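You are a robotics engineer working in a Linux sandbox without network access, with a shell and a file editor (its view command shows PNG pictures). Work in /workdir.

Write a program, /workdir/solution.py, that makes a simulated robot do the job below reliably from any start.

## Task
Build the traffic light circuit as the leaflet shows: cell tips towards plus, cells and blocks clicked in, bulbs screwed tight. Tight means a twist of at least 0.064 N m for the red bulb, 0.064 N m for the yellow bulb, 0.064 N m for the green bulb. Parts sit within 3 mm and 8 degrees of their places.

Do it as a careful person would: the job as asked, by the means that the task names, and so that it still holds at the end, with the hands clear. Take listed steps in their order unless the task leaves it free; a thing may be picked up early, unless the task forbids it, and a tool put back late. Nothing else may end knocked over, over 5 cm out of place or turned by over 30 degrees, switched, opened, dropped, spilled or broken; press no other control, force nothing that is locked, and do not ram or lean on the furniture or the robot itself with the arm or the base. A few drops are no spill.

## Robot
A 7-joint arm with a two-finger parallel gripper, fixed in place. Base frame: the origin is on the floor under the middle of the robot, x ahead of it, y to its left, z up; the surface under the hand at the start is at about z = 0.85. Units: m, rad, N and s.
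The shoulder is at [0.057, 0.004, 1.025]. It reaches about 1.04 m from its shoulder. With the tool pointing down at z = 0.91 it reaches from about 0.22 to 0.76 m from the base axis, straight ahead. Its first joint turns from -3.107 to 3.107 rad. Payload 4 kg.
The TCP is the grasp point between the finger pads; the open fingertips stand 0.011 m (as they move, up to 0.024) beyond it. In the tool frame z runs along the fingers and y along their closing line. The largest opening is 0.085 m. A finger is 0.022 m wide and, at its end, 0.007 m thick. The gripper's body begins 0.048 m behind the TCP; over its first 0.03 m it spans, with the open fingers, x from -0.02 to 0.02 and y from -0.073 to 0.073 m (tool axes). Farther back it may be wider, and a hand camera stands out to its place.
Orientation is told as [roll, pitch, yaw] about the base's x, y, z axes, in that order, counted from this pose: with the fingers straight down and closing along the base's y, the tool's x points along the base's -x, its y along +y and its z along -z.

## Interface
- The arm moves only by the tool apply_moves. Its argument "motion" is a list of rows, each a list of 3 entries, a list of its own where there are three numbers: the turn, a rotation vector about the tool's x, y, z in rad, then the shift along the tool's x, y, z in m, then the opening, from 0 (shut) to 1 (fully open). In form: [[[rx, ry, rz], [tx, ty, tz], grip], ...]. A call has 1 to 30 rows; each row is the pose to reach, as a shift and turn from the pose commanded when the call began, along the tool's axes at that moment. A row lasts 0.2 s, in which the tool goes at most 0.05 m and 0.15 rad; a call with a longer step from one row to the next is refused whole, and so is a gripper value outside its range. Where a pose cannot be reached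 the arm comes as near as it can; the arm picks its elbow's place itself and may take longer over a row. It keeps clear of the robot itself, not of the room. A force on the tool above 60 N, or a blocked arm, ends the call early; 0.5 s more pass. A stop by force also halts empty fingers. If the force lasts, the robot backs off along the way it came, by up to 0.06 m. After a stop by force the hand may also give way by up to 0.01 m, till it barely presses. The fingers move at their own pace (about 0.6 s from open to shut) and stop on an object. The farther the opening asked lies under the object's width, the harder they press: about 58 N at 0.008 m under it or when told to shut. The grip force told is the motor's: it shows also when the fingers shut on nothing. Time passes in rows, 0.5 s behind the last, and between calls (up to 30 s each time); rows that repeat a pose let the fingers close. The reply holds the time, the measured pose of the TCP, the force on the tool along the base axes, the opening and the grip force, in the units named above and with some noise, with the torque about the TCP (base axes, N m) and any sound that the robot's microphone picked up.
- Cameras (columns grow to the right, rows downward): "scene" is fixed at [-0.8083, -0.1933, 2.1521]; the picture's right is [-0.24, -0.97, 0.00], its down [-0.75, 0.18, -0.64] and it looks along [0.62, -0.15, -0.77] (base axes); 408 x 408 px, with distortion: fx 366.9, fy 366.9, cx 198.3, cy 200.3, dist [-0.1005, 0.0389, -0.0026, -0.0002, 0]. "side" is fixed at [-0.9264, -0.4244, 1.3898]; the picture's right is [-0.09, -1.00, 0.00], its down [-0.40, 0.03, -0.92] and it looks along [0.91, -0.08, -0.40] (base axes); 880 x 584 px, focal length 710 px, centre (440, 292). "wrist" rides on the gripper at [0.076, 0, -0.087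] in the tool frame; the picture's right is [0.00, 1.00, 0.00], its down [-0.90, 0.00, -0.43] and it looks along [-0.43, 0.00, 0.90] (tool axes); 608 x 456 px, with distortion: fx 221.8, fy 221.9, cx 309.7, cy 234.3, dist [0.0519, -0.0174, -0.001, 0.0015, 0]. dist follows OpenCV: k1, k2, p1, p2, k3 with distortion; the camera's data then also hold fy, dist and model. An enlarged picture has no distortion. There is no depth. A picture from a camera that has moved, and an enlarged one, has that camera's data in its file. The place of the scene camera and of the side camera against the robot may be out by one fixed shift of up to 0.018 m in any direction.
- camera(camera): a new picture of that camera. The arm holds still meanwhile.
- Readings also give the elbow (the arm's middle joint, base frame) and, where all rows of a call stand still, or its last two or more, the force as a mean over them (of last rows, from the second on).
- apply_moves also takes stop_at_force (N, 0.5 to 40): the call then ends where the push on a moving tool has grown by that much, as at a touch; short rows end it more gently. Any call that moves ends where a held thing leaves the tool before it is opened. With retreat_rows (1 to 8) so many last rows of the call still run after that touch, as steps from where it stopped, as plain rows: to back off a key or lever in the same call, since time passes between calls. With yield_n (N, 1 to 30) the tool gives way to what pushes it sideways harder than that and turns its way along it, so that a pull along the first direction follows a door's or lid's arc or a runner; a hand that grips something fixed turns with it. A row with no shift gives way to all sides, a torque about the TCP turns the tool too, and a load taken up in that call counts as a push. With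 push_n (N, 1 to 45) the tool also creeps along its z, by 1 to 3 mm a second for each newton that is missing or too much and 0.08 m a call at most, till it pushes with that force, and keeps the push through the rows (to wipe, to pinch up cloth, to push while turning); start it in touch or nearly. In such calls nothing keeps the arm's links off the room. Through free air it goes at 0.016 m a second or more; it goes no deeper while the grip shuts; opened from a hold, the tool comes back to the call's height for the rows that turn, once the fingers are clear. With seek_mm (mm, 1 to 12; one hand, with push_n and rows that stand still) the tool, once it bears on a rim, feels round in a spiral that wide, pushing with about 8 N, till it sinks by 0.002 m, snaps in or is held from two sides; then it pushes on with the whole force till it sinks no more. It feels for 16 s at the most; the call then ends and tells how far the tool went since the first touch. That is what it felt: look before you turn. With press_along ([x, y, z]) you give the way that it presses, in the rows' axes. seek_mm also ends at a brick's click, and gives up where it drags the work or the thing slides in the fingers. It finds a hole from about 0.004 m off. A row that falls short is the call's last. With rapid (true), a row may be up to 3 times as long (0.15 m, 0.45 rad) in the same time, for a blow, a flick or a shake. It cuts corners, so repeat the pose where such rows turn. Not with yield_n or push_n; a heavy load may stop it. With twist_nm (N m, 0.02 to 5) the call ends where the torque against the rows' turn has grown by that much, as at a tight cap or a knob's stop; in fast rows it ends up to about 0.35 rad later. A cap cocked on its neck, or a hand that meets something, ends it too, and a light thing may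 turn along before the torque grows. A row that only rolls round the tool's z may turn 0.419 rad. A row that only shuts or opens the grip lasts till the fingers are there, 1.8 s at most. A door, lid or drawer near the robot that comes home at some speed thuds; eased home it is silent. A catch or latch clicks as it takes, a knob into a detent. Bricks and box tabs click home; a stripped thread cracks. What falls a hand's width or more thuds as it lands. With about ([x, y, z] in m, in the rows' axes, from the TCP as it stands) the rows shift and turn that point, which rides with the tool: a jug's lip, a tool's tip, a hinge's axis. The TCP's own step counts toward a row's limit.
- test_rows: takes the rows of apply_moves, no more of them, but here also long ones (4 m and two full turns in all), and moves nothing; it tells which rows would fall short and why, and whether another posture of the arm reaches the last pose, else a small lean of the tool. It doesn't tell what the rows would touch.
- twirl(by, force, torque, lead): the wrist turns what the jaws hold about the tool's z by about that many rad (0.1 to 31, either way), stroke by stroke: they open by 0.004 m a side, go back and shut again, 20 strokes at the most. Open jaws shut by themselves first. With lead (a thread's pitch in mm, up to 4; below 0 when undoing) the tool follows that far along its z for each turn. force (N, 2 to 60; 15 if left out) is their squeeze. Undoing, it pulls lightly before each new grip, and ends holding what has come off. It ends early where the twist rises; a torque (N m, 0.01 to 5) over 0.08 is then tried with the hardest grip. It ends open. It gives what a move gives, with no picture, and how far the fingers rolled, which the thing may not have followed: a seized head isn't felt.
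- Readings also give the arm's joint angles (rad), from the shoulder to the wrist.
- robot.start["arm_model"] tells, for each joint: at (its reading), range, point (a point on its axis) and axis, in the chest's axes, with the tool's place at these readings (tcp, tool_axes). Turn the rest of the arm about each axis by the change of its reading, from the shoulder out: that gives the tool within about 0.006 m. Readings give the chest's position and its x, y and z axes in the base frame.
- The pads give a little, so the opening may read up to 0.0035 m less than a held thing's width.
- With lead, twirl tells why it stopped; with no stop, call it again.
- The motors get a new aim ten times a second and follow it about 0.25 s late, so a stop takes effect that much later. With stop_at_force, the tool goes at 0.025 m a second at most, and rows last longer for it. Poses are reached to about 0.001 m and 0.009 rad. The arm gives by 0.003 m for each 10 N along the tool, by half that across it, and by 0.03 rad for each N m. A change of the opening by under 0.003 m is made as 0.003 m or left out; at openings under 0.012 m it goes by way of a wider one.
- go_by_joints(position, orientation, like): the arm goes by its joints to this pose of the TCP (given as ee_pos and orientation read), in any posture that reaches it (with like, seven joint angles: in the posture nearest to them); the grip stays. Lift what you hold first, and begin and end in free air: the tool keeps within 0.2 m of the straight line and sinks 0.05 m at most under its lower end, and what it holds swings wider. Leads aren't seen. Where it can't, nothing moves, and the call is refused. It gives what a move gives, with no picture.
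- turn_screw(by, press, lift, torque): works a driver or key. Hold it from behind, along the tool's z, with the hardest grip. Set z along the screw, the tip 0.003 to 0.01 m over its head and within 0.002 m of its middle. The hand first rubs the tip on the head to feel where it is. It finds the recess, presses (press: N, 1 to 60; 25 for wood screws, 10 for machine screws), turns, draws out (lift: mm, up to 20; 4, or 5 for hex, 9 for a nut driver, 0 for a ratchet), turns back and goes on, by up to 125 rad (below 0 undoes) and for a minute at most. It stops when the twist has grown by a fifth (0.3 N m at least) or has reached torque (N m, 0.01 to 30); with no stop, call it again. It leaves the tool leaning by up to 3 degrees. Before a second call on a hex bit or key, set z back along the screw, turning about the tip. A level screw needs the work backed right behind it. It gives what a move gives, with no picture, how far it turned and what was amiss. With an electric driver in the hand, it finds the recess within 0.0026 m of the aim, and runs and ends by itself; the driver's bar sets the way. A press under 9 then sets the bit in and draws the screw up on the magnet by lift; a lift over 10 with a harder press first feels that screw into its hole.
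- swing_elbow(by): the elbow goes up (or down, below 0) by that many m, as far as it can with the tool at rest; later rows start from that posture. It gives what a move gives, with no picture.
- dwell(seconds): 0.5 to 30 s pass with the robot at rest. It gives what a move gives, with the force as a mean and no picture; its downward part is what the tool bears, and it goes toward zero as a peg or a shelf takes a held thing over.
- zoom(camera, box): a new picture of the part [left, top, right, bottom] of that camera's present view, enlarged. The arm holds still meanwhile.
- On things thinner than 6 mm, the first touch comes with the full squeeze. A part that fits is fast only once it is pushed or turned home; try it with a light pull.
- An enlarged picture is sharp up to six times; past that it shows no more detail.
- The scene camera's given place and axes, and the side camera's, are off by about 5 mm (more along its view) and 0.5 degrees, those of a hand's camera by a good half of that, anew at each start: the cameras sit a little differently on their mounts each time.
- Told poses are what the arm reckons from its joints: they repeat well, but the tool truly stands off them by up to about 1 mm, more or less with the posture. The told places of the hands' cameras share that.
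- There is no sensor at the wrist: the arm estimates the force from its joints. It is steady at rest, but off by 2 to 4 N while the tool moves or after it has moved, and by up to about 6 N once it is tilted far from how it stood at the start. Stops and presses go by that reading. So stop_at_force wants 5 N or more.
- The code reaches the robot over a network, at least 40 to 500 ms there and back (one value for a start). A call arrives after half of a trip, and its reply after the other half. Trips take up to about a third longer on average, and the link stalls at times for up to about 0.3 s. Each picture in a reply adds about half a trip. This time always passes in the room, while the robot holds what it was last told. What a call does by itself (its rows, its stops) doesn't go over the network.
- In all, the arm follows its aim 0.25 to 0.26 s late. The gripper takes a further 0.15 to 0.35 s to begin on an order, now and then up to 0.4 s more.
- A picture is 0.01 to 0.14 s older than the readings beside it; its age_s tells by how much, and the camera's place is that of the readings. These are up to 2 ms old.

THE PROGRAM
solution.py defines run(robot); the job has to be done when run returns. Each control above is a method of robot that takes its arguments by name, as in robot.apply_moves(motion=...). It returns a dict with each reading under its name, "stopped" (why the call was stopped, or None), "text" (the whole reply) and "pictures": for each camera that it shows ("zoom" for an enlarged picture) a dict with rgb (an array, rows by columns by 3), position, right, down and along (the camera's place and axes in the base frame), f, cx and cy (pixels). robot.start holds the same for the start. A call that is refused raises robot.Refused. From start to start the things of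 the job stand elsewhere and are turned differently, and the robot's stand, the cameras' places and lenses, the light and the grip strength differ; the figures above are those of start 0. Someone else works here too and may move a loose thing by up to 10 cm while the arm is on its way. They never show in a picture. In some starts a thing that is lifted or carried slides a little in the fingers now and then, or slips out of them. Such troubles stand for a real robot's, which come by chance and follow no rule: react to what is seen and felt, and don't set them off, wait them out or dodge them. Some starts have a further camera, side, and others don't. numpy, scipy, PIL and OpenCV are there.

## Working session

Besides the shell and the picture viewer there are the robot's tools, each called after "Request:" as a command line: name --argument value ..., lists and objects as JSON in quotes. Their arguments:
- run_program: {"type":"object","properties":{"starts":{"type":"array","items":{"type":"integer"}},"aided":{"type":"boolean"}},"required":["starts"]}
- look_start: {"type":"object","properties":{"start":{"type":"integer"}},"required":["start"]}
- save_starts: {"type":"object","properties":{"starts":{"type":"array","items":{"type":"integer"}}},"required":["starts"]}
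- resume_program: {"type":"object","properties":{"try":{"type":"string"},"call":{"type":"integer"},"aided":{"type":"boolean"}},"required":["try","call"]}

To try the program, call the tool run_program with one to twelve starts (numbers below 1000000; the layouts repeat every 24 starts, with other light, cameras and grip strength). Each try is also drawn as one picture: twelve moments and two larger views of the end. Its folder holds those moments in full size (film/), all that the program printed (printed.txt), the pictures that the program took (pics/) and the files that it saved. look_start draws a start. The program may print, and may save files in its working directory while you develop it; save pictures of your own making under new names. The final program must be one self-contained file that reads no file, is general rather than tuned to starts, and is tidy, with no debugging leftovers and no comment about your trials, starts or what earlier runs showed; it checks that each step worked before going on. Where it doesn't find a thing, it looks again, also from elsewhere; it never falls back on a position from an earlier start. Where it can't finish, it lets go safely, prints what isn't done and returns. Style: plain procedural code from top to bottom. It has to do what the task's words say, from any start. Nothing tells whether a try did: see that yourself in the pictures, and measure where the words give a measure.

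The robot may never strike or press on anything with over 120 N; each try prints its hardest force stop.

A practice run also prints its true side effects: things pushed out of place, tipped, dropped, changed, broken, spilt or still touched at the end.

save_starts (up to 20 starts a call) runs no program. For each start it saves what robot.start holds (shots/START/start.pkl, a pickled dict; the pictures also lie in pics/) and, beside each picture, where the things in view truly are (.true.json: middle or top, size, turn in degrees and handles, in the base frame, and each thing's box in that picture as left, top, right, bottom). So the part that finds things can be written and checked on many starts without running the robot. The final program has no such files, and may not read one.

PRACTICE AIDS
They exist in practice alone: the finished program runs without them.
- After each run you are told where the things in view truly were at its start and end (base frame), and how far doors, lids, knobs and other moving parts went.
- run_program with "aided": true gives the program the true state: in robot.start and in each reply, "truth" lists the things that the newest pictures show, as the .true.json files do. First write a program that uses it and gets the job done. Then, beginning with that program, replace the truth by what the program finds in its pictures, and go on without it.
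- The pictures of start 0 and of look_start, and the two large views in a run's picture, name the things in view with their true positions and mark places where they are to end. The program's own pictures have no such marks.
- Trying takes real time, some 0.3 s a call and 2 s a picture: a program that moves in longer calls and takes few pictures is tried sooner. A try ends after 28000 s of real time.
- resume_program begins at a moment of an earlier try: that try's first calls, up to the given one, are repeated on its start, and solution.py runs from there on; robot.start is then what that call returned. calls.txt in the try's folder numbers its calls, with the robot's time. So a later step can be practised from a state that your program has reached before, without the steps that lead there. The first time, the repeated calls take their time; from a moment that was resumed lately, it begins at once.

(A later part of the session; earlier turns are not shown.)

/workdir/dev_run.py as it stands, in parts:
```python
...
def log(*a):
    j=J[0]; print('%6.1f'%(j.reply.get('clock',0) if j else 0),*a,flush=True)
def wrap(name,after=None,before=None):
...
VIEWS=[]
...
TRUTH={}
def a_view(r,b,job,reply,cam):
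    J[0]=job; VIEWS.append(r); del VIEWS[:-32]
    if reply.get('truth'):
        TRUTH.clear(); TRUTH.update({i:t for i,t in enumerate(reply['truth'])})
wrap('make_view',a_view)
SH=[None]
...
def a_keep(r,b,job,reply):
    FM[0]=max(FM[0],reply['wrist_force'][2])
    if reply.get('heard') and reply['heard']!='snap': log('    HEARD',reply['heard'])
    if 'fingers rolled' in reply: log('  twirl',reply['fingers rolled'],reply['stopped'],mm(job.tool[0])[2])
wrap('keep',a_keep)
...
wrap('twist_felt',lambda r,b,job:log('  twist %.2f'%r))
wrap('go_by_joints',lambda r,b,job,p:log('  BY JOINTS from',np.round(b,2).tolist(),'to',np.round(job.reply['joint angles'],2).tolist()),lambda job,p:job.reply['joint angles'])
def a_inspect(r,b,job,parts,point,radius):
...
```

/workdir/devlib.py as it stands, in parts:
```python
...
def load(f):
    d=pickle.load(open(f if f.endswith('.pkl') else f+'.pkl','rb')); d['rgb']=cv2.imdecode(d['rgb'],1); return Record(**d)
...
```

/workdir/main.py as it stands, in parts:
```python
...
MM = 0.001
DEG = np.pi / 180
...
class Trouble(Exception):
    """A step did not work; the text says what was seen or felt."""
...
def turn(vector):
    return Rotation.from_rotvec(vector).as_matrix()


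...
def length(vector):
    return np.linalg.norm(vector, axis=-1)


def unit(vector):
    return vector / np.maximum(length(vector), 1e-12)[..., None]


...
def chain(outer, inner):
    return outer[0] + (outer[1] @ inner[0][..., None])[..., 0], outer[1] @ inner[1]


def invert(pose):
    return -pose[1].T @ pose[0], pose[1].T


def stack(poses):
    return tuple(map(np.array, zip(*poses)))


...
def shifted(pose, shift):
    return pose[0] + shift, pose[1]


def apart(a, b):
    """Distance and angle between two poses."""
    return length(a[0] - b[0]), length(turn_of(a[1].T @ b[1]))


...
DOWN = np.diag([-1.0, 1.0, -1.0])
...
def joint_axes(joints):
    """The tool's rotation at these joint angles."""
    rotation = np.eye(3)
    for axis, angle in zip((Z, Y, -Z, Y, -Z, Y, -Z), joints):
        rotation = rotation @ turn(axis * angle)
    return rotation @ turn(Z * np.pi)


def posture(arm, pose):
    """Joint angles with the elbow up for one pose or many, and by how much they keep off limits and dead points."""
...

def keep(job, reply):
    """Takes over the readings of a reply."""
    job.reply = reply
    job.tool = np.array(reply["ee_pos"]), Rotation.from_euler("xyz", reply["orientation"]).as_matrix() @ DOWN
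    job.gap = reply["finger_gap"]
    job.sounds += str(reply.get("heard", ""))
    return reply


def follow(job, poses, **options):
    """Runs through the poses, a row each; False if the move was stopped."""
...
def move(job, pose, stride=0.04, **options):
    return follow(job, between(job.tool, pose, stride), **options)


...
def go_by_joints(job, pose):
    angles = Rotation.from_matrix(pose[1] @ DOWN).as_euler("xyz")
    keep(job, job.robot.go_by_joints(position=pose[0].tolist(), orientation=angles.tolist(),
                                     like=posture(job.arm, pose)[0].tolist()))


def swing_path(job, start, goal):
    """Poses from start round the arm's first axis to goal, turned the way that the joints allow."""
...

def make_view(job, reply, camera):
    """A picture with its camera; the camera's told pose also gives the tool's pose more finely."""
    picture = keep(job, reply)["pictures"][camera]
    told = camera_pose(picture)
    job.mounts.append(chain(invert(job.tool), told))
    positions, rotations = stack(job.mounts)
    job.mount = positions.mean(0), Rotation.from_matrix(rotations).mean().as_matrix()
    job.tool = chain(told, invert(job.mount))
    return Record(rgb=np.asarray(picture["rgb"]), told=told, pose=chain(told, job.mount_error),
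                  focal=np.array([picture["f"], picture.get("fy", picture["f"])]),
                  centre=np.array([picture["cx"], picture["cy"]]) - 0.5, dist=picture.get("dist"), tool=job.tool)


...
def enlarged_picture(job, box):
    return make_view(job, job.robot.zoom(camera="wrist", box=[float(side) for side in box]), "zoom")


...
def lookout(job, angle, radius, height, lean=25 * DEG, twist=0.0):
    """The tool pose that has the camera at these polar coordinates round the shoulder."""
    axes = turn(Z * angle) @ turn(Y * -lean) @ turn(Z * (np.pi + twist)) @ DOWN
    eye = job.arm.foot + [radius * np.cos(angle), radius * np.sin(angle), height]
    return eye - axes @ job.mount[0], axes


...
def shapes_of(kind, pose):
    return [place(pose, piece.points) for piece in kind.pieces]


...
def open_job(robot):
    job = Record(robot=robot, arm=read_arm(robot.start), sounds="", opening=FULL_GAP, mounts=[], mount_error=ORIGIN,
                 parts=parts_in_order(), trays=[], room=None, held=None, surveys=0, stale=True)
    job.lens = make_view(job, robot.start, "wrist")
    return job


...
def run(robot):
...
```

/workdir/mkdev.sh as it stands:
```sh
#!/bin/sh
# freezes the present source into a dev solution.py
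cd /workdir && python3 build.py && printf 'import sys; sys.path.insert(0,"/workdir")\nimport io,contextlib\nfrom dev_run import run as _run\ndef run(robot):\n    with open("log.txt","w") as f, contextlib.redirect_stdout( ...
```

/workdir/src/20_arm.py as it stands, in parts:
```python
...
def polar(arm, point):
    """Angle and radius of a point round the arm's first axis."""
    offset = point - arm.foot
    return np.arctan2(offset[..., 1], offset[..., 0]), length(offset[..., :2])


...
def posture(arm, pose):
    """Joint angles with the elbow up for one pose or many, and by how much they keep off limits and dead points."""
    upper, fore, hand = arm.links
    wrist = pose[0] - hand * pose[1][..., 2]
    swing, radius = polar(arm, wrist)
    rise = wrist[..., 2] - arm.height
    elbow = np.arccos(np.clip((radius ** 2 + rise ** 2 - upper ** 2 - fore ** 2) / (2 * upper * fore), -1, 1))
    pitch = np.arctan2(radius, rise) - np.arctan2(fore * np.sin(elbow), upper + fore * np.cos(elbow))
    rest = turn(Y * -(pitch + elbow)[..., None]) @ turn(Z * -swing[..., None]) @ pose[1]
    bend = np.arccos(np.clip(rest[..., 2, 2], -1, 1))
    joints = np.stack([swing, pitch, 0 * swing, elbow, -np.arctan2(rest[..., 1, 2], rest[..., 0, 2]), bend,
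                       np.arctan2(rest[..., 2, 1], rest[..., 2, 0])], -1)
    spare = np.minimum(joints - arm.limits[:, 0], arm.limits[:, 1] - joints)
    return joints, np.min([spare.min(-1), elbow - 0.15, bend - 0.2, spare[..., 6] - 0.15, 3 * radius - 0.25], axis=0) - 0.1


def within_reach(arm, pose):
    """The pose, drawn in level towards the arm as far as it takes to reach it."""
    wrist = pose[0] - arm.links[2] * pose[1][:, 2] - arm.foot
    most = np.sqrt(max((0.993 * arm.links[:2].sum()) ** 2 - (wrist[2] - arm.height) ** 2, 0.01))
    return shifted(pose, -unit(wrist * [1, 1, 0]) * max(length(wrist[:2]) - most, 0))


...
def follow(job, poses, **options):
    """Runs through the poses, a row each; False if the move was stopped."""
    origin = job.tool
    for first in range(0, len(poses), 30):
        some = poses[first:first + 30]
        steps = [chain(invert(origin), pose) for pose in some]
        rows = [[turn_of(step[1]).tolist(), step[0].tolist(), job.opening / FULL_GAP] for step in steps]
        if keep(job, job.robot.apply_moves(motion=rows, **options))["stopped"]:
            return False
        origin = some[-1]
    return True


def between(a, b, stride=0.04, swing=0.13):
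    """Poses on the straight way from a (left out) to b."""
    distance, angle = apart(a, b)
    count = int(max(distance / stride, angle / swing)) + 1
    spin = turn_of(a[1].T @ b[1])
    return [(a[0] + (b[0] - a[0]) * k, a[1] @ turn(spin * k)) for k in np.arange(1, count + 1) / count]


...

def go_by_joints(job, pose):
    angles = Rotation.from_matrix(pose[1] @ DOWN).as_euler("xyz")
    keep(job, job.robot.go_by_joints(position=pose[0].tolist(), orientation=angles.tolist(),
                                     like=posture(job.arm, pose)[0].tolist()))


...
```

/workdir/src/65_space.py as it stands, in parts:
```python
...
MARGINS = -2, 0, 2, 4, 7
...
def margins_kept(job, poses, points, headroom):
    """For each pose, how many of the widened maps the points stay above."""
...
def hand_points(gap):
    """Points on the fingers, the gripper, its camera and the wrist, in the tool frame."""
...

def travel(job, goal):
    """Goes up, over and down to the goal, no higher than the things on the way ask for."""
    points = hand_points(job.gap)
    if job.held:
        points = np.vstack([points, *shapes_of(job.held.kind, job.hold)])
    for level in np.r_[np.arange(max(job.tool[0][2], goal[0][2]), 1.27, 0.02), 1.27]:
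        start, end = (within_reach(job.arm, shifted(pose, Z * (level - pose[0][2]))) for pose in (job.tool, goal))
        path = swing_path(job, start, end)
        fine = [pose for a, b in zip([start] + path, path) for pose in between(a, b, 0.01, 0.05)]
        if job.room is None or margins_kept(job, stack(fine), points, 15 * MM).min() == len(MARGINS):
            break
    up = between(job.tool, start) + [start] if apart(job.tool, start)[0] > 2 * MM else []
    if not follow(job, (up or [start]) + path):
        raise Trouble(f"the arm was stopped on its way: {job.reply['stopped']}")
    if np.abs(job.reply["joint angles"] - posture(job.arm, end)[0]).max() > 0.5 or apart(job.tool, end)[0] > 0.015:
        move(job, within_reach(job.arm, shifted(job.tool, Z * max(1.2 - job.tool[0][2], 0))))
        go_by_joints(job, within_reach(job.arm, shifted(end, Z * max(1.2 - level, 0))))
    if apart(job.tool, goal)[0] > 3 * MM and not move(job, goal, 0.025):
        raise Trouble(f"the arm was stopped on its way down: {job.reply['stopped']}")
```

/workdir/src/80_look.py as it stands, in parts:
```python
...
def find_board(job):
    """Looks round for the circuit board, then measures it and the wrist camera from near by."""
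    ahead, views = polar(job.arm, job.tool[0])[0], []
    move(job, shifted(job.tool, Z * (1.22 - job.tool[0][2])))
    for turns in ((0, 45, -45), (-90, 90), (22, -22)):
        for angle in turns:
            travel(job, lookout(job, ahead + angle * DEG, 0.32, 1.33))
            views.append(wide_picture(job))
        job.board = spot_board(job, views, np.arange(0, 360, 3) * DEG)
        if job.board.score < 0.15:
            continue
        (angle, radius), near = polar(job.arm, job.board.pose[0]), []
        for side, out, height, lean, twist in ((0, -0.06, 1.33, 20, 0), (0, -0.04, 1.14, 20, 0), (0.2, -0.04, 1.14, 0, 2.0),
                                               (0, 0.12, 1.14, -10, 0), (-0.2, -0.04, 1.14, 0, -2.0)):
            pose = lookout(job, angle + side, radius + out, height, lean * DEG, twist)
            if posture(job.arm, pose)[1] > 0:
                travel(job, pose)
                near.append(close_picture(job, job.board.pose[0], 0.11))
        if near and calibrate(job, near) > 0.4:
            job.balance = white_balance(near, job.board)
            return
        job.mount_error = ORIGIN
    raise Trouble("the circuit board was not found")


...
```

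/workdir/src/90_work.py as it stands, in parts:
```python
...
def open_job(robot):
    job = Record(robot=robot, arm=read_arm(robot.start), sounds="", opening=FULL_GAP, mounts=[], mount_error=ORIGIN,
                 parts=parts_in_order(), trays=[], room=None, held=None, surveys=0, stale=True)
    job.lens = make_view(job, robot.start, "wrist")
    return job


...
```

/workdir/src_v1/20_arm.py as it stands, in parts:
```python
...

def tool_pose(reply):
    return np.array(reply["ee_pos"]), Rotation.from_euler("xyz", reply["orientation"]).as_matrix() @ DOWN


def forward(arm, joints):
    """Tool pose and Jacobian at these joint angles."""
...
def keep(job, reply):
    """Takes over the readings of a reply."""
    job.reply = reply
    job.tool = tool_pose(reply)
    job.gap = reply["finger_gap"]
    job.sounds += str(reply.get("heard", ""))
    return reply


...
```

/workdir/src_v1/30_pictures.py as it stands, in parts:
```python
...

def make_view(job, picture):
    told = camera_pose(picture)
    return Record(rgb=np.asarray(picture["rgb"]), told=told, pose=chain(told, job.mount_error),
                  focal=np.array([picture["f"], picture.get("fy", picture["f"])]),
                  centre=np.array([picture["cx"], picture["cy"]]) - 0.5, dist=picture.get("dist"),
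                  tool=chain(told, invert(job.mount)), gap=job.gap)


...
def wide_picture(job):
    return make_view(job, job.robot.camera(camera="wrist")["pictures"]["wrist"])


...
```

Request:
run_program --starts '[0]' --aided true

```text
start 0: the program crashed; ended at 18 s after 6 calls; force stops 0; side effects: none; picture: runs/014_start0/film.png
truly, at the start (base frame, m): circuit board middle [0.306, -0.324, 0.871], turned -139.0 degrees; round cell middle [0.084, -0.362, 0.881], turned 77.0 degrees; round cell middle [0.019, -0.475, 0.881], turned 138.0 degrees; fuse block middle [-0.005, -0.517, 0.875], turned -138.0 degrees; red bulb holder middle [0.548, -0.138, 0.879], turned -135.0 degrees; yellow bulb holder middle [0.725, -0.072, 0.871], turned 161.0 degrees; green bulb holder middle [0.605, -0.081, 0.879], turned -135.0 degrees; red bulb middle [0.132, -0.548, 0.877], turned -138.0 degrees; yellow bulb middle [0.191, -0.494, 0.877], turned -138.0 degrees; green bulb middle [0.073, -0.602, 0.877], turned -138.0 degrees; red button block middle [0.414, -0.117, 0.876], turned -135.0 degrees; yellow button block middle [0.451, -0.243, 0.865], turned -135.0 degrees; green button block middle [0.588, 0.062, 0.862], turned -158.0 degrees; plug block board middle [0.509, -0.099, 0.859], turned -135.0 degrees; parcel tape roll middle [0.735, -0.184, 0.874], turned 45.0 degrees; board marker middle [0.463, -0.364, 0.859], turned 49.0 degrees
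truly, at the end (base frame, m): circuit board middle [0.306, -0.324, 0.871], turned -139.0 degrees; round cell middle [0.084, -0.362, 0.881], turned 77.0 degrees; round cell middle [0.019, -0.475, 0.881], turned 138.0 degrees; fuse block middle [-0.005, -0.517, 0.875], turned -138.0 degrees; red bulb holder middle [0.548, -0.138, 0.879], turned -135.0 degrees; yellow bulb holder middle [0.725, -0.072, 0.871], turned 161.0 degrees; green bulb holder middle [0.605, -0.081, 0.879], turned -135.0 degrees; red bulb middle [0.132, -0.548, 0.877], turned -138.0 degrees; yellow bulb middle [0.191, -0.494, 0.877], turned -138.0 degrees; green bulb middle [0.073, -0.602, 0.877], turned -138.0 degrees; red button block middle [0.414, -0.117, 0.876], turned -135.0 degrees; yellow button block middle [0.451, -0.243, 0.865], turned -135.0 degrees; green button block middle [0.588, 0.062, 0.862], turned -158.0 degrees; plug block board middle [0.509, -0.099, 0.859], turned -135.0 degrees
Traceback (most recent call last):
  File "solution.py", line 5, in run
    with open("log.txt","w") as f, contextlib.redirect_stdout(f): _run(robot)
                                                                  ~~~~^^^^^^^
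  File "/workdir/dev_run.py", line 85, in run
    m.run(robot); log('cpu %.0f'%(time.process_time()-t))
    ~~~~~^^^^^^^
  File "/workdir/main.py", line 1599, in run
    find_board(job)
    ~~~~~~~~~~^^^^^
  File "/workdir/main.py", line 1213, in find_board
    views.append(wide_picture(job))
                 ~~~~~~~~~~~~^^^^^
  File "/workdir/main.py", line 275, in wide_picture
    return make_view(job, job.robot.camera(camera="wrist"), "wrist")
  File "/workdir/dev_run.py", line 14, in g
    try: r=f(*a,**k)
           ~^^^^^^^^
  File "/workdir/main.py", line 222, in make_view
    picture = keep(job, reply)["pictures"][camera]
              ~~~~^^^^^^^^^^^^
  File "/workdir/dev_run.py", line 14, in g
    try: r=f(*a,**k)
           ~^^^^^^^^
  File "/workdir/main.py", line 152, in keep
    job.tool = np.array(reply["ee_pos"]), Rotation.from_euler("xyz", reply["orientation"]).as_matrix() @ DOWN
                        ~~~~~^^^^^^^^^^
KeyError: 'ee_pos'
```

```bash
cd /workdir && wc -l src/*.py && python3 - <<'E'
p='/workdir/src/30_pictures.py'; s=open(p).read()
s=s.replace('''def make_view(job, reply, camera):''','''def make_view(job, picture):''')
s=s.replace('''    picture = keep(job, reply)["pictures"][camera]
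''','')
s=s.replace("chain(invert(job.tool), told))\n    positions","chain(invert(tool_pose(job.reply)), told))\n    positions")
s=s.replace('job.robot.camera(camera="wrist"), "wrist")','job.robot.camera(camera="wrist")["pictures"]["wrist"])')
s=s.replace('for side in box]), "zoom")','for side in box])["pictures"]["zoom"])')
open(p,'w').write(s)
p='/workdir/src/20_arm.py'; s=open(p).read()
s=s.replace('''def keep(job, reply):''','''def tool_pose(reply):
    return np.array(reply["ee_pos"]), Rotation.from_euler("xyz", reply["orientation"]).as_matrix() @ DOWN


def keep(job, reply):''')
s=s.replace('''job.tool = np.array(reply["ee_pos"]), Rotation.from_euler("xyz", reply["orientation"]).as_matrix() @ DOWN''','job.tool = tool_pose(reply)')
open(p,'w').write(s)
p='/workdir/src/90_work.py'; s=open(p).read()
s=s.replace('''    job.lens = make_view(job, robot.start, "wrist")''','''    job.lens = make_view(job, keep(job, robot.start)["pictures"]["wrist"])''')
open(p,'w').write(s)
p='/workdir/dev_run.py'; s=open(p).read()
s=s.replace('''def a_view(r,b,job,reply,cam):
    J[0]=job; VIEWS.append(r); del VIEWS[:-32]
    if reply.get('truth'):
        TRUTH.clear(); TRUTH.update({i:t for i,t in enumerate(reply['truth'])})
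''','''def a_view(r,b,job,pic):
    J[0]=job; VIEWS.append(r); del VIEWS[:-32]
class Spy:
    def __init__(s,r): s.r=r
    def __getattr__(s,n):
        f=getattr(s.r,n)
        if n not in('zoom','camera'): return f
        def g(**k):
            reply=f(**k)
            if reply.get('truth'): TRUTH.clear(); TRUTH.update(enumerate(reply['truth']))
            return reply
        return g
''').replace("m.run(robot)","m.run(Spy(robot))")
open(p,'w').write(s)
E
./mkdev.sh; grep -n "^def " main.py | awk '{print $2}' | cut -d'(' -f1 | sort | uniq -d
```

```text
   97 src/10_base.py
  113 src/20_arm.py
   89 src/30_pictures.py
   37 src/35_colours.py
  168 src/40_boards.py
   77 src/45_trays.py
  250 src/50_parts.py
  100 src/60_room.py
   98 src/65_space.py
  128 src/70_plan.py
  215 src/80_look.py
  240 src/90_work.py
 1612 total
```

Request:
run_program --starts '[0]' --aided true

```text
start 0: the program crashed; ended at 977 s after 1006 calls; force stops 0; side effects: none; picture: runs/015_start0/film.png
truly, at the start (base frame, m): circuit board middle [0.306, -0.324, 0.871], turned -139.0 degrees; round cell middle [0.084, -0.362, 0.881], turned 77.0 degrees; round cell middle [0.019, -0.475, 0.881], turned 138.0 degrees; fuse block middle [-0.005, -0.517, 0.875], turned -138.0 degrees; red bulb holder middle [0.548, -0.138, 0.879], turned -135.0 degrees; yellow bulb holder middle [0.725, -0.072, 0.871], turned 161.0 degrees; green bulb holder middle [0.605, -0.081, 0.879], turned -135.0 degrees; red bulb middle [0.132, -0.548, 0.877], turned -138.0 degrees; yellow bulb middle [0.191, -0.494, 0.877], turned -138.0 degrees; green bulb middle [0.073, -0.602, 0.877], turned -138.0 degrees; red button block middle [0.414, -0.117, 0.876], turned -135.0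 degrees; yellow button block middle [0.451, -0.243, 0.865], turned -135.0 degrees; green button block middle [0.588, 0.062, 0.862], turned -158.0 degrees; plug block board middle [0.509, -0.099, 0.859], turned -135.0 degrees; parcel tape roll middle [0.735, -0.184, 0.874], turned 45.0 degrees; board marker middle [0.463, -0.364, 0.859], turned 49.0 degrees
truly, at the end (base frame, m): circuit board middle [0.306, -0.324, 0.871], turned -139.0 degrees; round cell middle [0.084, -0.362, 0.881], turned 77.0 degrees; round cell middle [0.019, -0.475, 0.881], turned 138.0 degrees; fuse block middle [-0.005, -0.517, 0.875], turned -138.0 degrees; red bulb holder middle [0.548, -0.138, 0.879], turned -135.0 degrees; yellow bulb holder middle [0.725, -0.072, 0.871], turned 161.0 degrees; green bulb holder middle [0.605, -0.081, 0.879], turned -135.0 degrees; red bulb middle [0.132, -0.548, 0.877], turned -138.0 degrees; yellow bulb middle [0.191, -0.494, 0.877], turned -138.0 degrees; green bulb middle [0.073, -0.602, 0.877], turned -138.0 degrees; red button block middle [0.414, -0.117, 0.876], turned -135.0 degrees; yellow button block middle [0.451, -0.243, 0.865], turned -135.0 degrees; green button block middle [0.588, 0.062, 0.862], turned -158.0 degrees
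Traceback (most recent call last):
  File "solution.py", line 5, in run
    with open("log.txt","w") as f, contextlib.redirect_stdout(f): _run(robot)
                                                                  ~~~~^^^^^^^
  File "/workdir/dev_run.py", line 93, in run
    m.run(Spy(robot)); log('cpu %.0f'%(time.process_time()-t))
    ~~~~~^^^^^^^^^^^^
  File "/workdir/main.py", line 1607, in run
    inspect(job, [part for part in job.parts if part.fast], job.board.pose[0], 0.12)
    ~~~~~~~^^^^^^^^^^^^^^^^^^^^^^^^^^^^^^^^^^^^^^^^^^^^^^^^^^^^^^^^^^^^^^^^^^^^^^^^^
  File "/workdir/dev_run.py", line 14, in g
    try: r=f(*a,**k)
           ~^^^^^^^^
  File "/workdir/main.py", line 1344, in inspect
    chart_room(job)
    ~~~~~~~~~~^^^^^
  File "/workdir/main.py", line 944, in chart_room
    if job.clutter is None:
       ^^^^^^^^^^^
AttributeError: 'types.SimpleNamespace' object has no attribute 'clutter'
```

```bash
cd /workdir && head -8 runs/015_start0/log.txt; ls runs/015_start0/pics | head -50 | tr '\n' ' '; ls runs/015_start0/pics | wc -l
```

```text
  17.8   BY JOINTS from [-1.64, 0.62, -2.54, 1.65, 0.73, 1.72, -0.88] to [-0.14, -0.36, 0.0, 1.66, -0.0, 1.4, 0.01]
  30.3   BY JOINTS from [-0.42, -0.28, 0.31, 1.57, 0.15, 1.49, -0.18] to [-0.89, -0.26, 0.02, 1.56, 0.01, 1.48, -0.01]
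  54.3   BY JOINTS from [-0.34, 0.29, 0.95, 1.12, -0.24, 1.84, -1.93] to [-0.93, 0.24, 0.04, 1.09, -0.0, 1.82, -2.16]
  56.1 calibrate 0.92 score 0.28 [305.3, -323.6, 871.0] [-0.4, -1.0, 0.0] [-0.06  0.09 -0.2 ]
round cell: it found no way there; nothing moved
round cell: it found no way there; nothing moved
round cell: it found no way there; nothing moved
round cell: it found no way there; nothing moved
000_scene.json 000_scene.png 000_side.json 000_side.png 000_wrist.json 000_wrist.png 008_wrist.json 008_wrist.png 010_wrist.json 010_wrist.png 013_wrist.json 013_wrist.png 018_zoom.json 018_zoom.png 021_zoom.json 021_zoom.png 024_zoom.json 024_zoom.png 027_zoom.json 027_zoom.png 034_zoom.json 034_zoom.png 037_wrist.json 037_wrist.png 038_zoom.json 038_zoom.png 040_wrist.json 040_wrist.png 041_zoom.json 041_zoom.png 047_wrist.json 047_wrist.png 048_zoom.json 048_zoom.png 050_wrist.json 050_wrist.png 052_zoom.json 052_zoom.png 058_wrist.json 058_wrist.png 059_zoom.json 059_zoom.png 061_wrist.json 061_wrist.png 062_zoom.json 062_zoom.png 064_wrist.json 064_wrist.png 065_zoom.json 065_zoom.png 890
```

```bash
cd /workdir && sed -n 1,75p runs/015_start0/calls.txt | cut -c1-110
```

```text
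1 1.4 s apply_moves
2 8.8 s apply_moves
3 9.7 s apply_moves
4 10.5 s apply_moves
5 17.8 s go_by_joints
6 17.9 s camera
7 20.3 s apply_moves
8 20.4 s camera
9 24.4 s apply_moves
10 24.6 s camera
11 27.4 s apply_moves
12 28.3 s apply_moves
13 30.3 s go_by_joints
14 30.5 s zoom
15 31.6 s apply_moves
16 33.9 s apply_moves
17 34.0 s zoom
18 39.2 s apply_moves
19 39.3 s zoom
20 44.5 s apply_moves
21 44.7 s zoom
22 49.6 s apply_moves
23 51.1 s apply_moves
24 54.3 s go_by_joints
25 56.1 s apply_moves
26 56.3 s zoom
27 61.3 s apply_moves
28 61.5 s camera
29 61.7 s zoom
30 63.5 s apply_moves
31 63.6 s camera
32 63.9 s zoom
33 65.8 s apply_moves
34 66.7 s apply_moves
35 69.3 s apply_moves
36 69.5 s camera
37 69.7 s zoom
38 71.7 s apply_moves
39 71.8 s camera
40 72.0 s zoom
41 74.0 s apply_moves
42 74.9 s apply_moves
43 78.4 s apply_moves
44 78.6 s camera
45 78.8 s zoom
46 80.8 s apply_moves
47 80.9 s camera
48 81.2 s zoom
49 83.1 s apply_moves
50 83.3 s camera
51 83.5 s zoom
52 85.4 s apply_moves
53 86.3 s apply_moves
54 89.7 s apply_moves
55 89.9 s camera
56 90.1 s zoom
57 91.9 s apply_moves
58 92.0 s camera
59 92.3 s zoom
60 94.2 s apply_moves
61 95.1 s apply_moves
62 97.8 s apply_moves
63 97.9 s camera
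64 98.1 s zoom
65 100.1 s apply_moves
66 100.2 s camera
67 100.5 s zoom
68 102.4 s apply_moves
69 103.3 s apply_moves
70 106.7 s apply_moves
71 106.8 s camera
72 107.1 s zoom
73 109.0 s apply_moves
74 109.2 s camera
75 109.4 s zoom
```

```bash
cd /workdir && cat > solution.py <<'E'
import sys; sys.path.insert(0,'/workdir')
from main import *
def swivel(job):
    S=job.arm.foot+Z*job.arm.height; W=job.tool[0]-job.arm.links[2]*job.tool[1][:,2]-S; E=np.array(job.reply['elbow'])-S
    n=unit(np.cross(Z,W)); e=E-(E@unit(W))*unit(W); return np.degrees(np.arcsin(unit(e)@n))
def run(robot):
    job=open_job(robot)
    def rep(t,goal): print(t,'%.1f'%job.reply['clock'],'sw %.0f'%swivel(job),np.round(job.reply['joint angles']-posture(job.arm,goal)[0],2).tolist(),'q2 %.2f'%job.reply['joint angles'][1],'err %.1f'%(1000*apart(job.tool,goal)[0]))
    def go(goal,t): follow(job,swing_path(job,job.tool,goal)); rep(t,goal)
    move(job,shifted(job.tool,Z*0.12)); p=lookout(job,-0.2,0.34,1.33); go_by_joints(job,p); rep('j',p)
    for radius, step in ((0.25, 30), (0.42, -26), (0.6, 22)):
        for k in (-2,0,2): go(lookout(job,-0.9+k*step*DEG,radius,1.33,15*DEG),'s')
    for a,r,tw,lean in ((-.9,.45,2.4,0),(-.9,.45,-2.4,0),(-.3,.6,1.5,0),(-1.2,.35,-1.5,0),(-.3,.6,1.5,0),(-1.2,.35,-1.5,0),(-.3,.6,1.5,0),(-1.2,.35,-1.5,0)):
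        p=lookout(job,a,r,1.2,lean,tw); go(p,'t')
    for side in (50,-50,50):
        p=lookout(job,-.9,.5,1.2,0,1.57); p=p[0],turn(p[1][:,1]*side*DEG)@p[1]; go(p,'tilt')
    r=keep(job,robot.swing_elbow(by=0.1)); rep('elbow',p); print(r['text'][:200])
    p=lookout(job,-.9,.5,1.2,0,0); go(p,'t')
    r=keep(job,robot.swing_elbow(by=0.1)); rep('elbow',p)
E
```

```text
(no output)
```

Request:
run_program --starts '[0]' --aided true

```text
start 0: the program ran to its end; ended at 135 s after 31 calls; force stops 0; side effects: none; picture: runs/016_start0/film.png
truly, at the start (base frame, m): circuit board middle [0.306, -0.324, 0.871], turned -139.0 degrees; round cell middle [0.084, -0.362, 0.881], turned 77.0 degrees; round cell middle [0.019, -0.475, 0.881], turned 138.0 degrees; fuse block middle [-0.005, -0.517, 0.875], turned -138.0 degrees; red bulb holder middle [0.548, -0.138, 0.879], turned -135.0 degrees; yellow bulb holder middle [0.725, -0.072, 0.871], turned 161.0 degrees; green bulb holder middle [0.605, -0.081, 0.879], turned -135.0 degrees; red bulb middle [0.132, -0.548, 0.877], turned -138.0 degrees; yellow bulb middle [0.191, -0.494, 0.877], turned -138.0 degrees; green bulb middle [0.073, -0.602, 0.877], turned -138.0 degrees; red button block middle [0.414, -0.117, 0.876], turned -135.0 degrees; yellow button block middle [0.451, -0.243, 0.865], turned -135.0 degrees; green button block middle [0.588, 0.062, 0.862], turned -158.0 degrees; plug block board middle [0.509, -0.099, 0.859], turned -135.0 degrees; parcel tape roll middle [0.735, -0.184, 0.874], turned 45.0 degrees; board marker middle [0.463, -0.364, 0.859], turned 49.0 degrees
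truly, at the end (base frame, m): circuit board middle [0.306, -0.324, 0.871], turned -139.0 degrees; round cell middle [0.084, -0.362, 0.881], turned 77.0 degrees; round cell middle [0.019, -0.475, 0.881], turned 138.0 degrees; fuse block middle [-0.005, -0.517, 0.875], turned -138.0 degrees; red bulb holder middle [0.548, -0.138, 0.879], turned -135.0 degrees; yellow bulb holder middle [0.725, -0.072, 0.871], turned 161.0 degrees; green bulb holder middle [0.605, -0.081, 0.879], turned -135.0 degrees; red bulb middle [0.132, -0.548, 0.877], turned -138.0 degrees; yellow bulb middle [0.191, -0.494, 0.877], turned -138.0 degrees; green bulb middle [0.073, -0.602, 0.877], turned -138.0 degrees; red button block middle [0.414, -0.117, 0.876], turned -135.0 degrees; yellow button block middle [0.451, -0.243, 0.865], turned -135.0 degrees; green button block middle [0.588, 0.062, 0.862], turned -158.0 degrees; board marker middle [0.463, -0.364, 0.859], turned 49.0 degrees; big barcoded slide box middle [0.396, -0.552, 0.877], turned -131.0 degrees; bulb board middle [0.091, -0.503, 0.862], turned -138.0 degrees
j 9.5 sw -1 [-0.01, 0.0, 0.0, -0.0, -0.01, 0.0, 0.01] q2 -0.31 err 0.9
s 13.3 sw -66 [1.41, -0.17, 0.38, 0.01, 0.47, 0.21, -0.88] q2 -0.60 err 0.5
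s 15.8 sw -34 [0.8, -0.05, 0.28, 0.01, 0.26, 0.06, -0.46] q2 -0.48 err 1.6
s 18.3 sw -5 [0.12, -0.0, 0.04, 0.0, 0.04, 0.0, -0.06] q2 -0.43 err 1.1
s 20.1 sw -2 [0.19, -0.01, 0.19, 0.01, 0.0, -0.0, -0.0] q2 -0.04 err 1.2
s 22.6 sw -5 [0.67, -0.03, 0.62, 0.01, 0.05, 0.0, -0.05] q2 -0.07 err 0.7
s 25.2 sw -14 [1.25, -0.11, 1.06, 0.02, 0.17, 0.01, -0.15] q2 -0.14 err 0.4
s 27.7 sw 37 [0.43, 0.08, 1.02, 0.02, -0.56, 0.08, 0.27] q2 0.51 err 2.2
s 31.5 sw 31 [0.36, 0.06, 0.87, 0.01, -0.48, 0.06, 0.23] q2 0.49 err 2.8
s 35.4 sw 22 [0.3, 0.02, 0.66, 0.03, -0.35, 0.02, 0.18] q2 0.45 err 0.8
t 39.8 sw 13 [0.23, 0.01, 0.44, 0.02, -0.2, 0.01, 0.14] q2 0.49 err 1.1
t 53.1 sw 55 [0.56, 0.23, 1.37, 0.02, -0.73, 0.21, 0.5] q2 0.71 err 1.2
t 66.5 sw -5 [-0.0, 0.0, 0.0, -0.01, -0.0, 0.0, 0.0] q2 0.81 err 0.9
t 73.2 sw 5 [0.64, 0.01, 0.74, 0.02, -0.07, 0.0, 0.1] q2 0.10 err 1.2
t 84.2 sw -9 [-0.01, 0.01, -0.07, -0.01, 0.06, 0.0, -0.01] q2 0.81 err 1.8
t 95.1 sw 4 [0.58, -0.01, 0.65, 0.03, -0.06, -0.01, 0.07] q2 0.09 err 1.8
t 106.3 sw -10 [-0.02, 0.01, -0.12, -0.01, 0.09, 0.01, -0.02] q2 0.81 err 0.7
t 117.0 sw 4 [0.54, -0.0, 0.61, 0.02, -0.05, -0.0, 0.07] q2 0.09 err 1.7
tilt 123.9 sw -5 [-0.03, 0.0, -0.06, -0.01, 0.03, -0.01, -0.02] q2 0.72 err 0.9
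tilt 126.0 sw -41 [-0.93, 0.33, -0.8, -0.65, -0.81, 0.4, 0.3] q2 0.88 err 1.0
tilt 127.5 sw -53 [-0.37, 0.21, -1.1, -0.03, 0.68, -0.18, -0.42] q2 0.92 err 0.7
elbow 130.0 sw -12 [-0.1, 0.02, -0.23, -0.01, 0.12, -0.05, -0.07] q2 0.73 err 0.8
clock: 130.0
ee_pos: [0.3109, -0.4386, 1.1133]
orientation: [0.003, 0.876, -2.468]
wrist_force: [-2.3, 0.1, -3.1]
wrist_torque: [0.31, -0.73, -0.31]
finger_gap: 0.0852
grip_force: 0.0
joint angles: [-
t 134.1 sw 2 [0.13, 0.0, 0.18, 0.0, -0.05, 0.0, 0.05] q2 0.26 err 0.6
elbow 135.1 sw 2 [0.13, 0.0, 0.18, 0.0, -0.05, 0.0, 0.05] q2 0.26 err 0.9
```

```bash
cd /workdir && tail -8 runs/016_start0/calls.txt; cat > solution.py <<'E'
import sys,pickle; sys.path.insert(0,'/workdir')
from main import *
def run(robot):
    st=pickle.load(open('/workdir/shots/0/start.pkl','rb'))
    job=open_job(Record(start=st)); job.robot=robot; keep(job,robot.start); print(robot.start.keys())
    for side in (-50,50):
        p=lookout(job,-.9,.5,1.2,0,1.57); p=p[0],turn(p[1][:,1]*side*DEG)@p[1]
        path=swing_path(job,job.tool,p); follow(job,path); print(len(path),apart(job.tool,p),job.reply['text'][:700])
E
```

```text
24 113.0 s apply_moves
25 117.0 s apply_moves
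26 123.9 s apply_moves
27 126.0 s apply_moves
28 127.5 s apply_moves
29 130.0 s swing_elbow
30 134.1 s apply_moves
31 135.1 s swing_elbow
```

Request:
resume_program --try "016_start0" --call 26 --aided true

```text
start 0: the program ran to its end; ended at 127 s after 2 calls; force stops 0; side effects: none; picture: runs/017_start0/film.png
truly, at the start (base frame, m): circuit board middle [0.306, -0.324, 0.871], turned -139.0 degrees; round cell middle [0.084, -0.362, 0.881], turned 77.0 degrees; round cell middle [0.019, -0.475, 0.881], turned 138.0 degrees; fuse block middle [-0.005, -0.517, 0.875], turned -138.0 degrees; red bulb holder middle [0.548, -0.138, 0.879], turned -135.0 degrees; yellow bulb holder middle [0.725, -0.072, 0.871], turned 161.0 degrees; green bulb holder middle [0.605, -0.081, 0.879], turned -135.0 degrees; red bulb middle [0.132, -0.548, 0.877], turned -138.0 degrees; yellow bulb middle [0.191, -0.494, 0.877], turned -138.0 degrees; green bulb middle [0.073, -0.602, 0.877], turned -138.0 degrees; red button block middle [0.414, -0.117, 0.876], turned -135.0 degrees; yellow button block middle [0.451, -0.243, 0.865], turned -135.0 degrees; green button block middle [0.588, 0.062, 0.862], turned -158.0 degrees; plug block board middle [0.509, -0.099, 0.859], turned -135.0 degrees; parcel tape roll middle [0.735, -0.184, 0.874], turned 45.0 degrees; board marker middle [0.463, -0.364, 0.859], turned 49.0 degrees
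truly, at the end (base frame, m): circuit board middle [0.306, -0.324, 0.871], turned -139.0 degrees; round cell middle [0.084, -0.362, 0.881], turned 77.0 degrees; round cell middle [0.019, -0.475, 0.881], turned 138.0 degrees; fuse block middle [-0.005, -0.517, 0.875], turned -138.0 degrees; red bulb holder middle [0.548, -0.138, 0.879], turned -135.0 degrees; yellow bulb holder middle [0.725, -0.072, 0.871], turned 161.0 degrees; green bulb holder middle [0.605, -0.081, 0.879], turned -135.0 degrees; red bulb middle [0.132, -0.548, 0.877], turned -138.0 degrees; yellow bulb middle [0.191, -0.494, 0.877], turned -138.0 degrees; green bulb middle [0.073, -0.602, 0.877], turned -138.0 degrees; red button block middle [0.414, -0.117, 0.876], turned -135.0 degrees; yellow button block middle [0.451, -0.243, 0.865], turned -135.0 degrees; green button block middle [0.588, 0.062, 0.862], turned -158.0 degrees; big barcoded slide box middle [0.396, -0.552, 0.877], turned -131.0 degrees; board marker middle [0.463, -0.364, 0.859], turned 49.0 degrees; clock box middle [0.276, -0.686, 0.89], turned -143.0 degrees
dict_keys(['stopped', 'text', 'clock', 'ee_pos', 'orientation', 'wrist_force', 'wrist_torque', 'finger_gap', 'grip_force', 'joint angles', 'elbow', "joints allow a turn about the tool's z of", 'chest position', 'chest axes', 'truth', 'pictures', 'arm_model'])
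17 (np.float64(0.0009720459977770237), np.float64(1.4577724360441067)) clock: 126.0
ee_pos: [0.3098, -0.4396, 1.1126]
orientation: [-0.269, 0.555, -2.606]
wrist_force: [-1.6, -0.8, -0.8]
wrist_torque: [0.24, -0.36, 0.1]
finger_gap: 0.0852
grip_force: 0.1
joint angles: [-1.522, 0.883, -0.803, 0.611, 0.016, 2.046, 1.491]
elbow: [0.0691, -0.3222, 1.2961]
out of reach, approached as far as the arm can: row 4 (row 4: joint 6 at its end (1 is at the shoulder); short by 0.0 m and 0.052 rad)
joints allow a turn about the tool's z of: [4.538, -1.571]
chest position: [0.0002, -0.0002, 1.0248]
chest axes: [[1.0, 0.0, 0.0], [0.0, 1.0, 0.0], [0.0, 0.0, 1.0]]
4 (np.float64(0.0009291871115944745), np.float64(0.32417549690536446)) clock: 126.9
ee_pos: [0.31, -0.4398, 1.1136]
orientation: [-0.252, 0.616, -2.569]
wrist_force: [-1.4, -0.9, -2.3]
wrist_torque: [0.29, -0.4, -0.11]
finger_gap: 0.0852
grip_force: 0.2
joint angles: [-1.564, 0.929, -0.96, 0.604, 0.082, 2.049, 1.48]
elbow: [0.0538, -0.3342, 1.2811]
out of reach, approached as far as the arm can: row 1 (row 1: joint 6 at its end (1 is at the shoulder); short by 0.001 m and 0.052 rad)
joints allow a turn about the tool's z of: [4.712, -1.571]
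chest position: [0.0002, -0.0002, 1.0248]
chest axes: [[1.0, 0.0, 0.0], [0.0, 1.0, 0.0], [0.0, 0.0, 1.0]]
```

```bash
cd /workdir && python3 - <<'E'
p='/workdir/src/20_arm.py'; s=open(p).read()
s=s.replace('''a row each; False if the move was stopped."""''','''a row each; False if the move was stopped or fell short."""''')
s=s.replace('''        if keep(job, job.robot.apply_moves(motion=rows, **options))["stopped"]:
            return False''','''        reply = keep(job, job.robot.apply_moves(motion=rows, **options))
        if reply["stopped"] or "out of reach" in reply["text"]:
            return False''')
s=s.replace('''def go_by_joints(job, pose):
    angles = Rotation.from_matrix(pose[1] @ DOWN).as_euler("xyz")
    keep(job, job.robot.go_by_joints(position=pose[0].tolist(), orientation=angles.tolist(),
                                     like=posture(job.arm, pose)[0].tolist()))
''','''def unwind(job):
    """Rises well above the work and goes by the joints into the plain posture, with the elbow up."""
    move(job, within_reach(job.arm, shifted(job.tool, Z * (1.22 - job.tool[0][2]))))
    angle = polar(job.arm, job.tool[0])[0]
    for side, radius in product((0, 0.3, -0.3), (0.36, 0.5)):
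        pose = lookout(job, angle + side, radius, 1.33)
        angles = Rotation.from_matrix(pose[1] @ DOWN).as_euler("xyz")
        try:
            keep(job, job.robot.go_by_joints(position=pose[0].tolist(), orientation=angles.tolist(),
                                             like=posture(job.arm, pose)[0].tolist()))
            return
        except job.robot.Refused:
            continue


def lift_elbow(job, slack):
    """Swings the elbow back up if it has strayed from its highest place by more than slack."""
    swing, pitch = posture(job.arm, job.tool)[0][:2]
    highest = job.arm.foot + Z * job.arm.height + turn(Z * swing) @ turn(Y * pitch) @ Z * job.arm.links[0]
    if length(job.reply["elbow"] - highest) > slack:
        keep(job, job.robot.swing_elbow(by=0.3))
''')
s=s.replace("spare[..., 6] - 0.15, 3","spare[..., 5] - 0.05, spare[..., 6] - 0.15, 3")
s=s.replace('''    return joints, np.min([spare.min(-1), elbow - 0.15, bend - 0.2, spare[..., 5] - 0.05, spare[..., 6] - 0.15, 3 * radius - 0.25], axis=0) - 0.1''','''    spare = np.minimum(joints - arm.limits[:, 0], arm.limits[:, 1] - joints) - (0.1, 0.1, 0.1, 0.1, 0.1, 0.15, 0.3)
    return joints, np.min([spare.min(-1), elbow - 0.25, bend - 0.3, 3 * radius - 0.35], axis=0)''')
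s=s.replace('''    spare = np.minimum(joints - arm.limits[:, 0], arm.limits[:, 1] - joints)
''','')
open(p,'w').write(s)
p='/workdir/src/65_space.py'; s=open(p).read()
s=s[:s.index('def travel')]+'''def way_over(job, goal):
    """Poses up from the tool and across to above the goal, no higher than the things on the way ask for."""
    points = hand_points(job.gap)
    if job.held:
        points = np.vstack([points, *shapes_of(job.held.kind, job.hold)])
    for level in np.r_[np.arange(max(job.tool[0][2], goal[0][2]), 1.27, 0.02), 1.27]:
        start, end = (within_reach(job.arm, shifted(pose, Z * (level - pose[0][2]))) for pose in (job.tool, goal))
        path = swing_path(job, start, end)
        fine = [pose for a, b in zip([start] + path, path) for pose in between(a, b, 0.01, 0.05)]
        if job.room is None or margins_kept(job, stack(fine), points, 15 * MM).min() == len(MARGINS):
            break
    return between(job.tool, start) + [start] * int(apart(job.tool, start)[0] > 0.01) + path


def travel(job, goal):
    """Goes up, across and down to the goal."""
    for attempt in range(4):
        if attempt == 2 or abs(job.reply["joint angles"][2]) > 2:
            unwind(job)
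        there = follow(job, way_over(job, goal))
        if job.reply["stopped"]:
            break
        lift_elbow(job, 0.07 if there else 0.02)
        if there and (apart(job.tool, goal)[0] < 3 * MM or move(job, goal, 0.025)):
            return
        if job.reply["stopped"]:
            break
    raise Trouble(f"the arm did not get there: {job.reply['stopped'] or 'out of reach'}")


'''
open(p,'w').write(s)
p='/workdir/src/80_look.py'; s=open(p).read()
s=s.replace('''    move(job, shifted(job.tool, Z * (1.22 - job.tool[0][2])))
    for turns''','''    unwind(job)
    for turns''')
s=s.replace("ahead + angle * DEG, 0.32, 1.33","ahead + angle * DEG, 0.36, 1.33")
open(p,'w').write(s)
p='/workdir/src/90_work.py'; s=open(p).read()
s=s.replace("trays=[], room=None,","trays=[], far_views=[], surveyed=[], clutter=None, room=None,\n                ")
open(p,'w').write(s)
p='/workdir/dev_run.py'; s=open(p).read()
i=s.index("wrap('go_by_joints'"); j=s.index('\n',i)
s=s[:i]+"wrap('unwind',lambda r,b,job:log('  UNWIND from',np.round(b,2).tolist(),'to',np.round(job.reply['joint angles'],2).tolist()),lambda job:job.reply['joint angles'])"+s[j:]
s=s.replace("    if 'fingers rolled'","    if 'out of reach' in reply['text']: log('    SHORT',reply['text'].split('out of reach')[1][33:120].split('\\n')[0],np.round(reply['joint angles'],1).tolist())\n    if 'fingers rolled'")
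open(p,'w').write(s)
E
./mkdev.sh
```

```text
(no output)
```

Request:
run_program --starts '[0]' --aided true

```text
start 0: the program ran to its end; ended at 3107 s after 1961 calls; force stops 2, the hardest at 70 N; side effects: lights key yellow on the floor; picture: runs/018_start0/film.png
truly, at the start (base frame, m): circuit board middle [0.306, -0.324, 0.871], turned -139.0 degrees; round cell middle [0.084, -0.362, 0.881], turned 77.0 degrees; round cell middle [0.019, -0.475, 0.881], turned 138.0 degrees; fuse block middle [-0.005, -0.517, 0.875], turned -138.0 degrees; red bulb holder middle [0.548, -0.138, 0.879], turned -135.0 degrees; yellow bulb holder middle [0.725, -0.072, 0.871], turned 161.0 degrees; green bulb holder middle [0.605, -0.081, 0.879], turned -135.0 degrees; red bulb middle [0.132, -0.548, 0.877], turned -138.0 degrees; yellow bulb middle [0.191, -0.494, 0.877], turned -138.0 degrees; green bulb middle [0.073, -0.602, 0.877], turned -138.0 degrees; red button block middle [0.414, -0.117, 0.876], turned -135.0 degrees; yellow button block middle [0.451, -0.243, 0.865], turned -135.0 degrees; green button block middle [0.588, 0.062, 0.862], turned -158.0 degrees; plug block board middle [0.509, -0.099, 0.859], turned -135.0 degrees; parcel tape roll middle [0.735, -0.184, 0.874], turned 45.0 degrees; board marker middle [0.463, -0.364, 0.859], turned 49.0 degrees
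truly, at the end (base frame, m): circuit board middle [0.559, -0.215, 0.881], turned -2.0 degrees; round cell middle [0.533, -0.147, 0.901], turned -1.0 degrees; round cell middle [0.591, -0.149, 0.899], turned -2.0 degrees; fuse block middle [0.654, -0.22, 0.883], turned 178.0 degrees; red bulb holder middle [0.475, -0.215, 0.896], turned -2.0 degrees; yellow bulb holder middle [0.315, -0.318, 0.862], turned -137.0 degrees; green bulb holder middle [0.554, -0.039, 0.879], turned -140.0 degrees; red bulb middle [0.203, -0.399, 0.864], turned -97.0 degrees; yellow bulb middle [0.19, -0.494, 0.878], turned -138.0 degrees; green bulb middle [0.072, -0.602, 0.878], turned -138.0 degrees; red button block middle [0.361, -0.06, 0.876], turned -139.0 degrees; yellow button block middle [0.677, -0.076, 0.012], turned -84.0 degrees; green button block middle [0.588, 0.062, 0.862], turned -158.0 degrees; board marker middle [0.464, -0.367, 0.859], turned 47.0 degrees; parcel tape roll middle [0.735, -0.184, 0.874], turned 45.0 degrees; plug block board middle [0.458, -0.049, 0.859], turned -139.0 degrees
 the arm did not get there: out of reach
green button block: the arm did not get there: out of reach
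green button block: the arm did not get there: out of reach
green button block: the arm did not get there: out of reach
green button block: the arm did not get there: out of reach
green button block: the arm did not get there: out of reach
green button block: the arm did not get there: out of reach
green button block: the arm did not get there: out of reach
green button block: the arm did not get there: out of reach
Stopped: the circuit board is not where it was
Not done: yellow holder, green holder, red bulb, yellow bulb, green bulb, red button block, yellow button block, green button block
```

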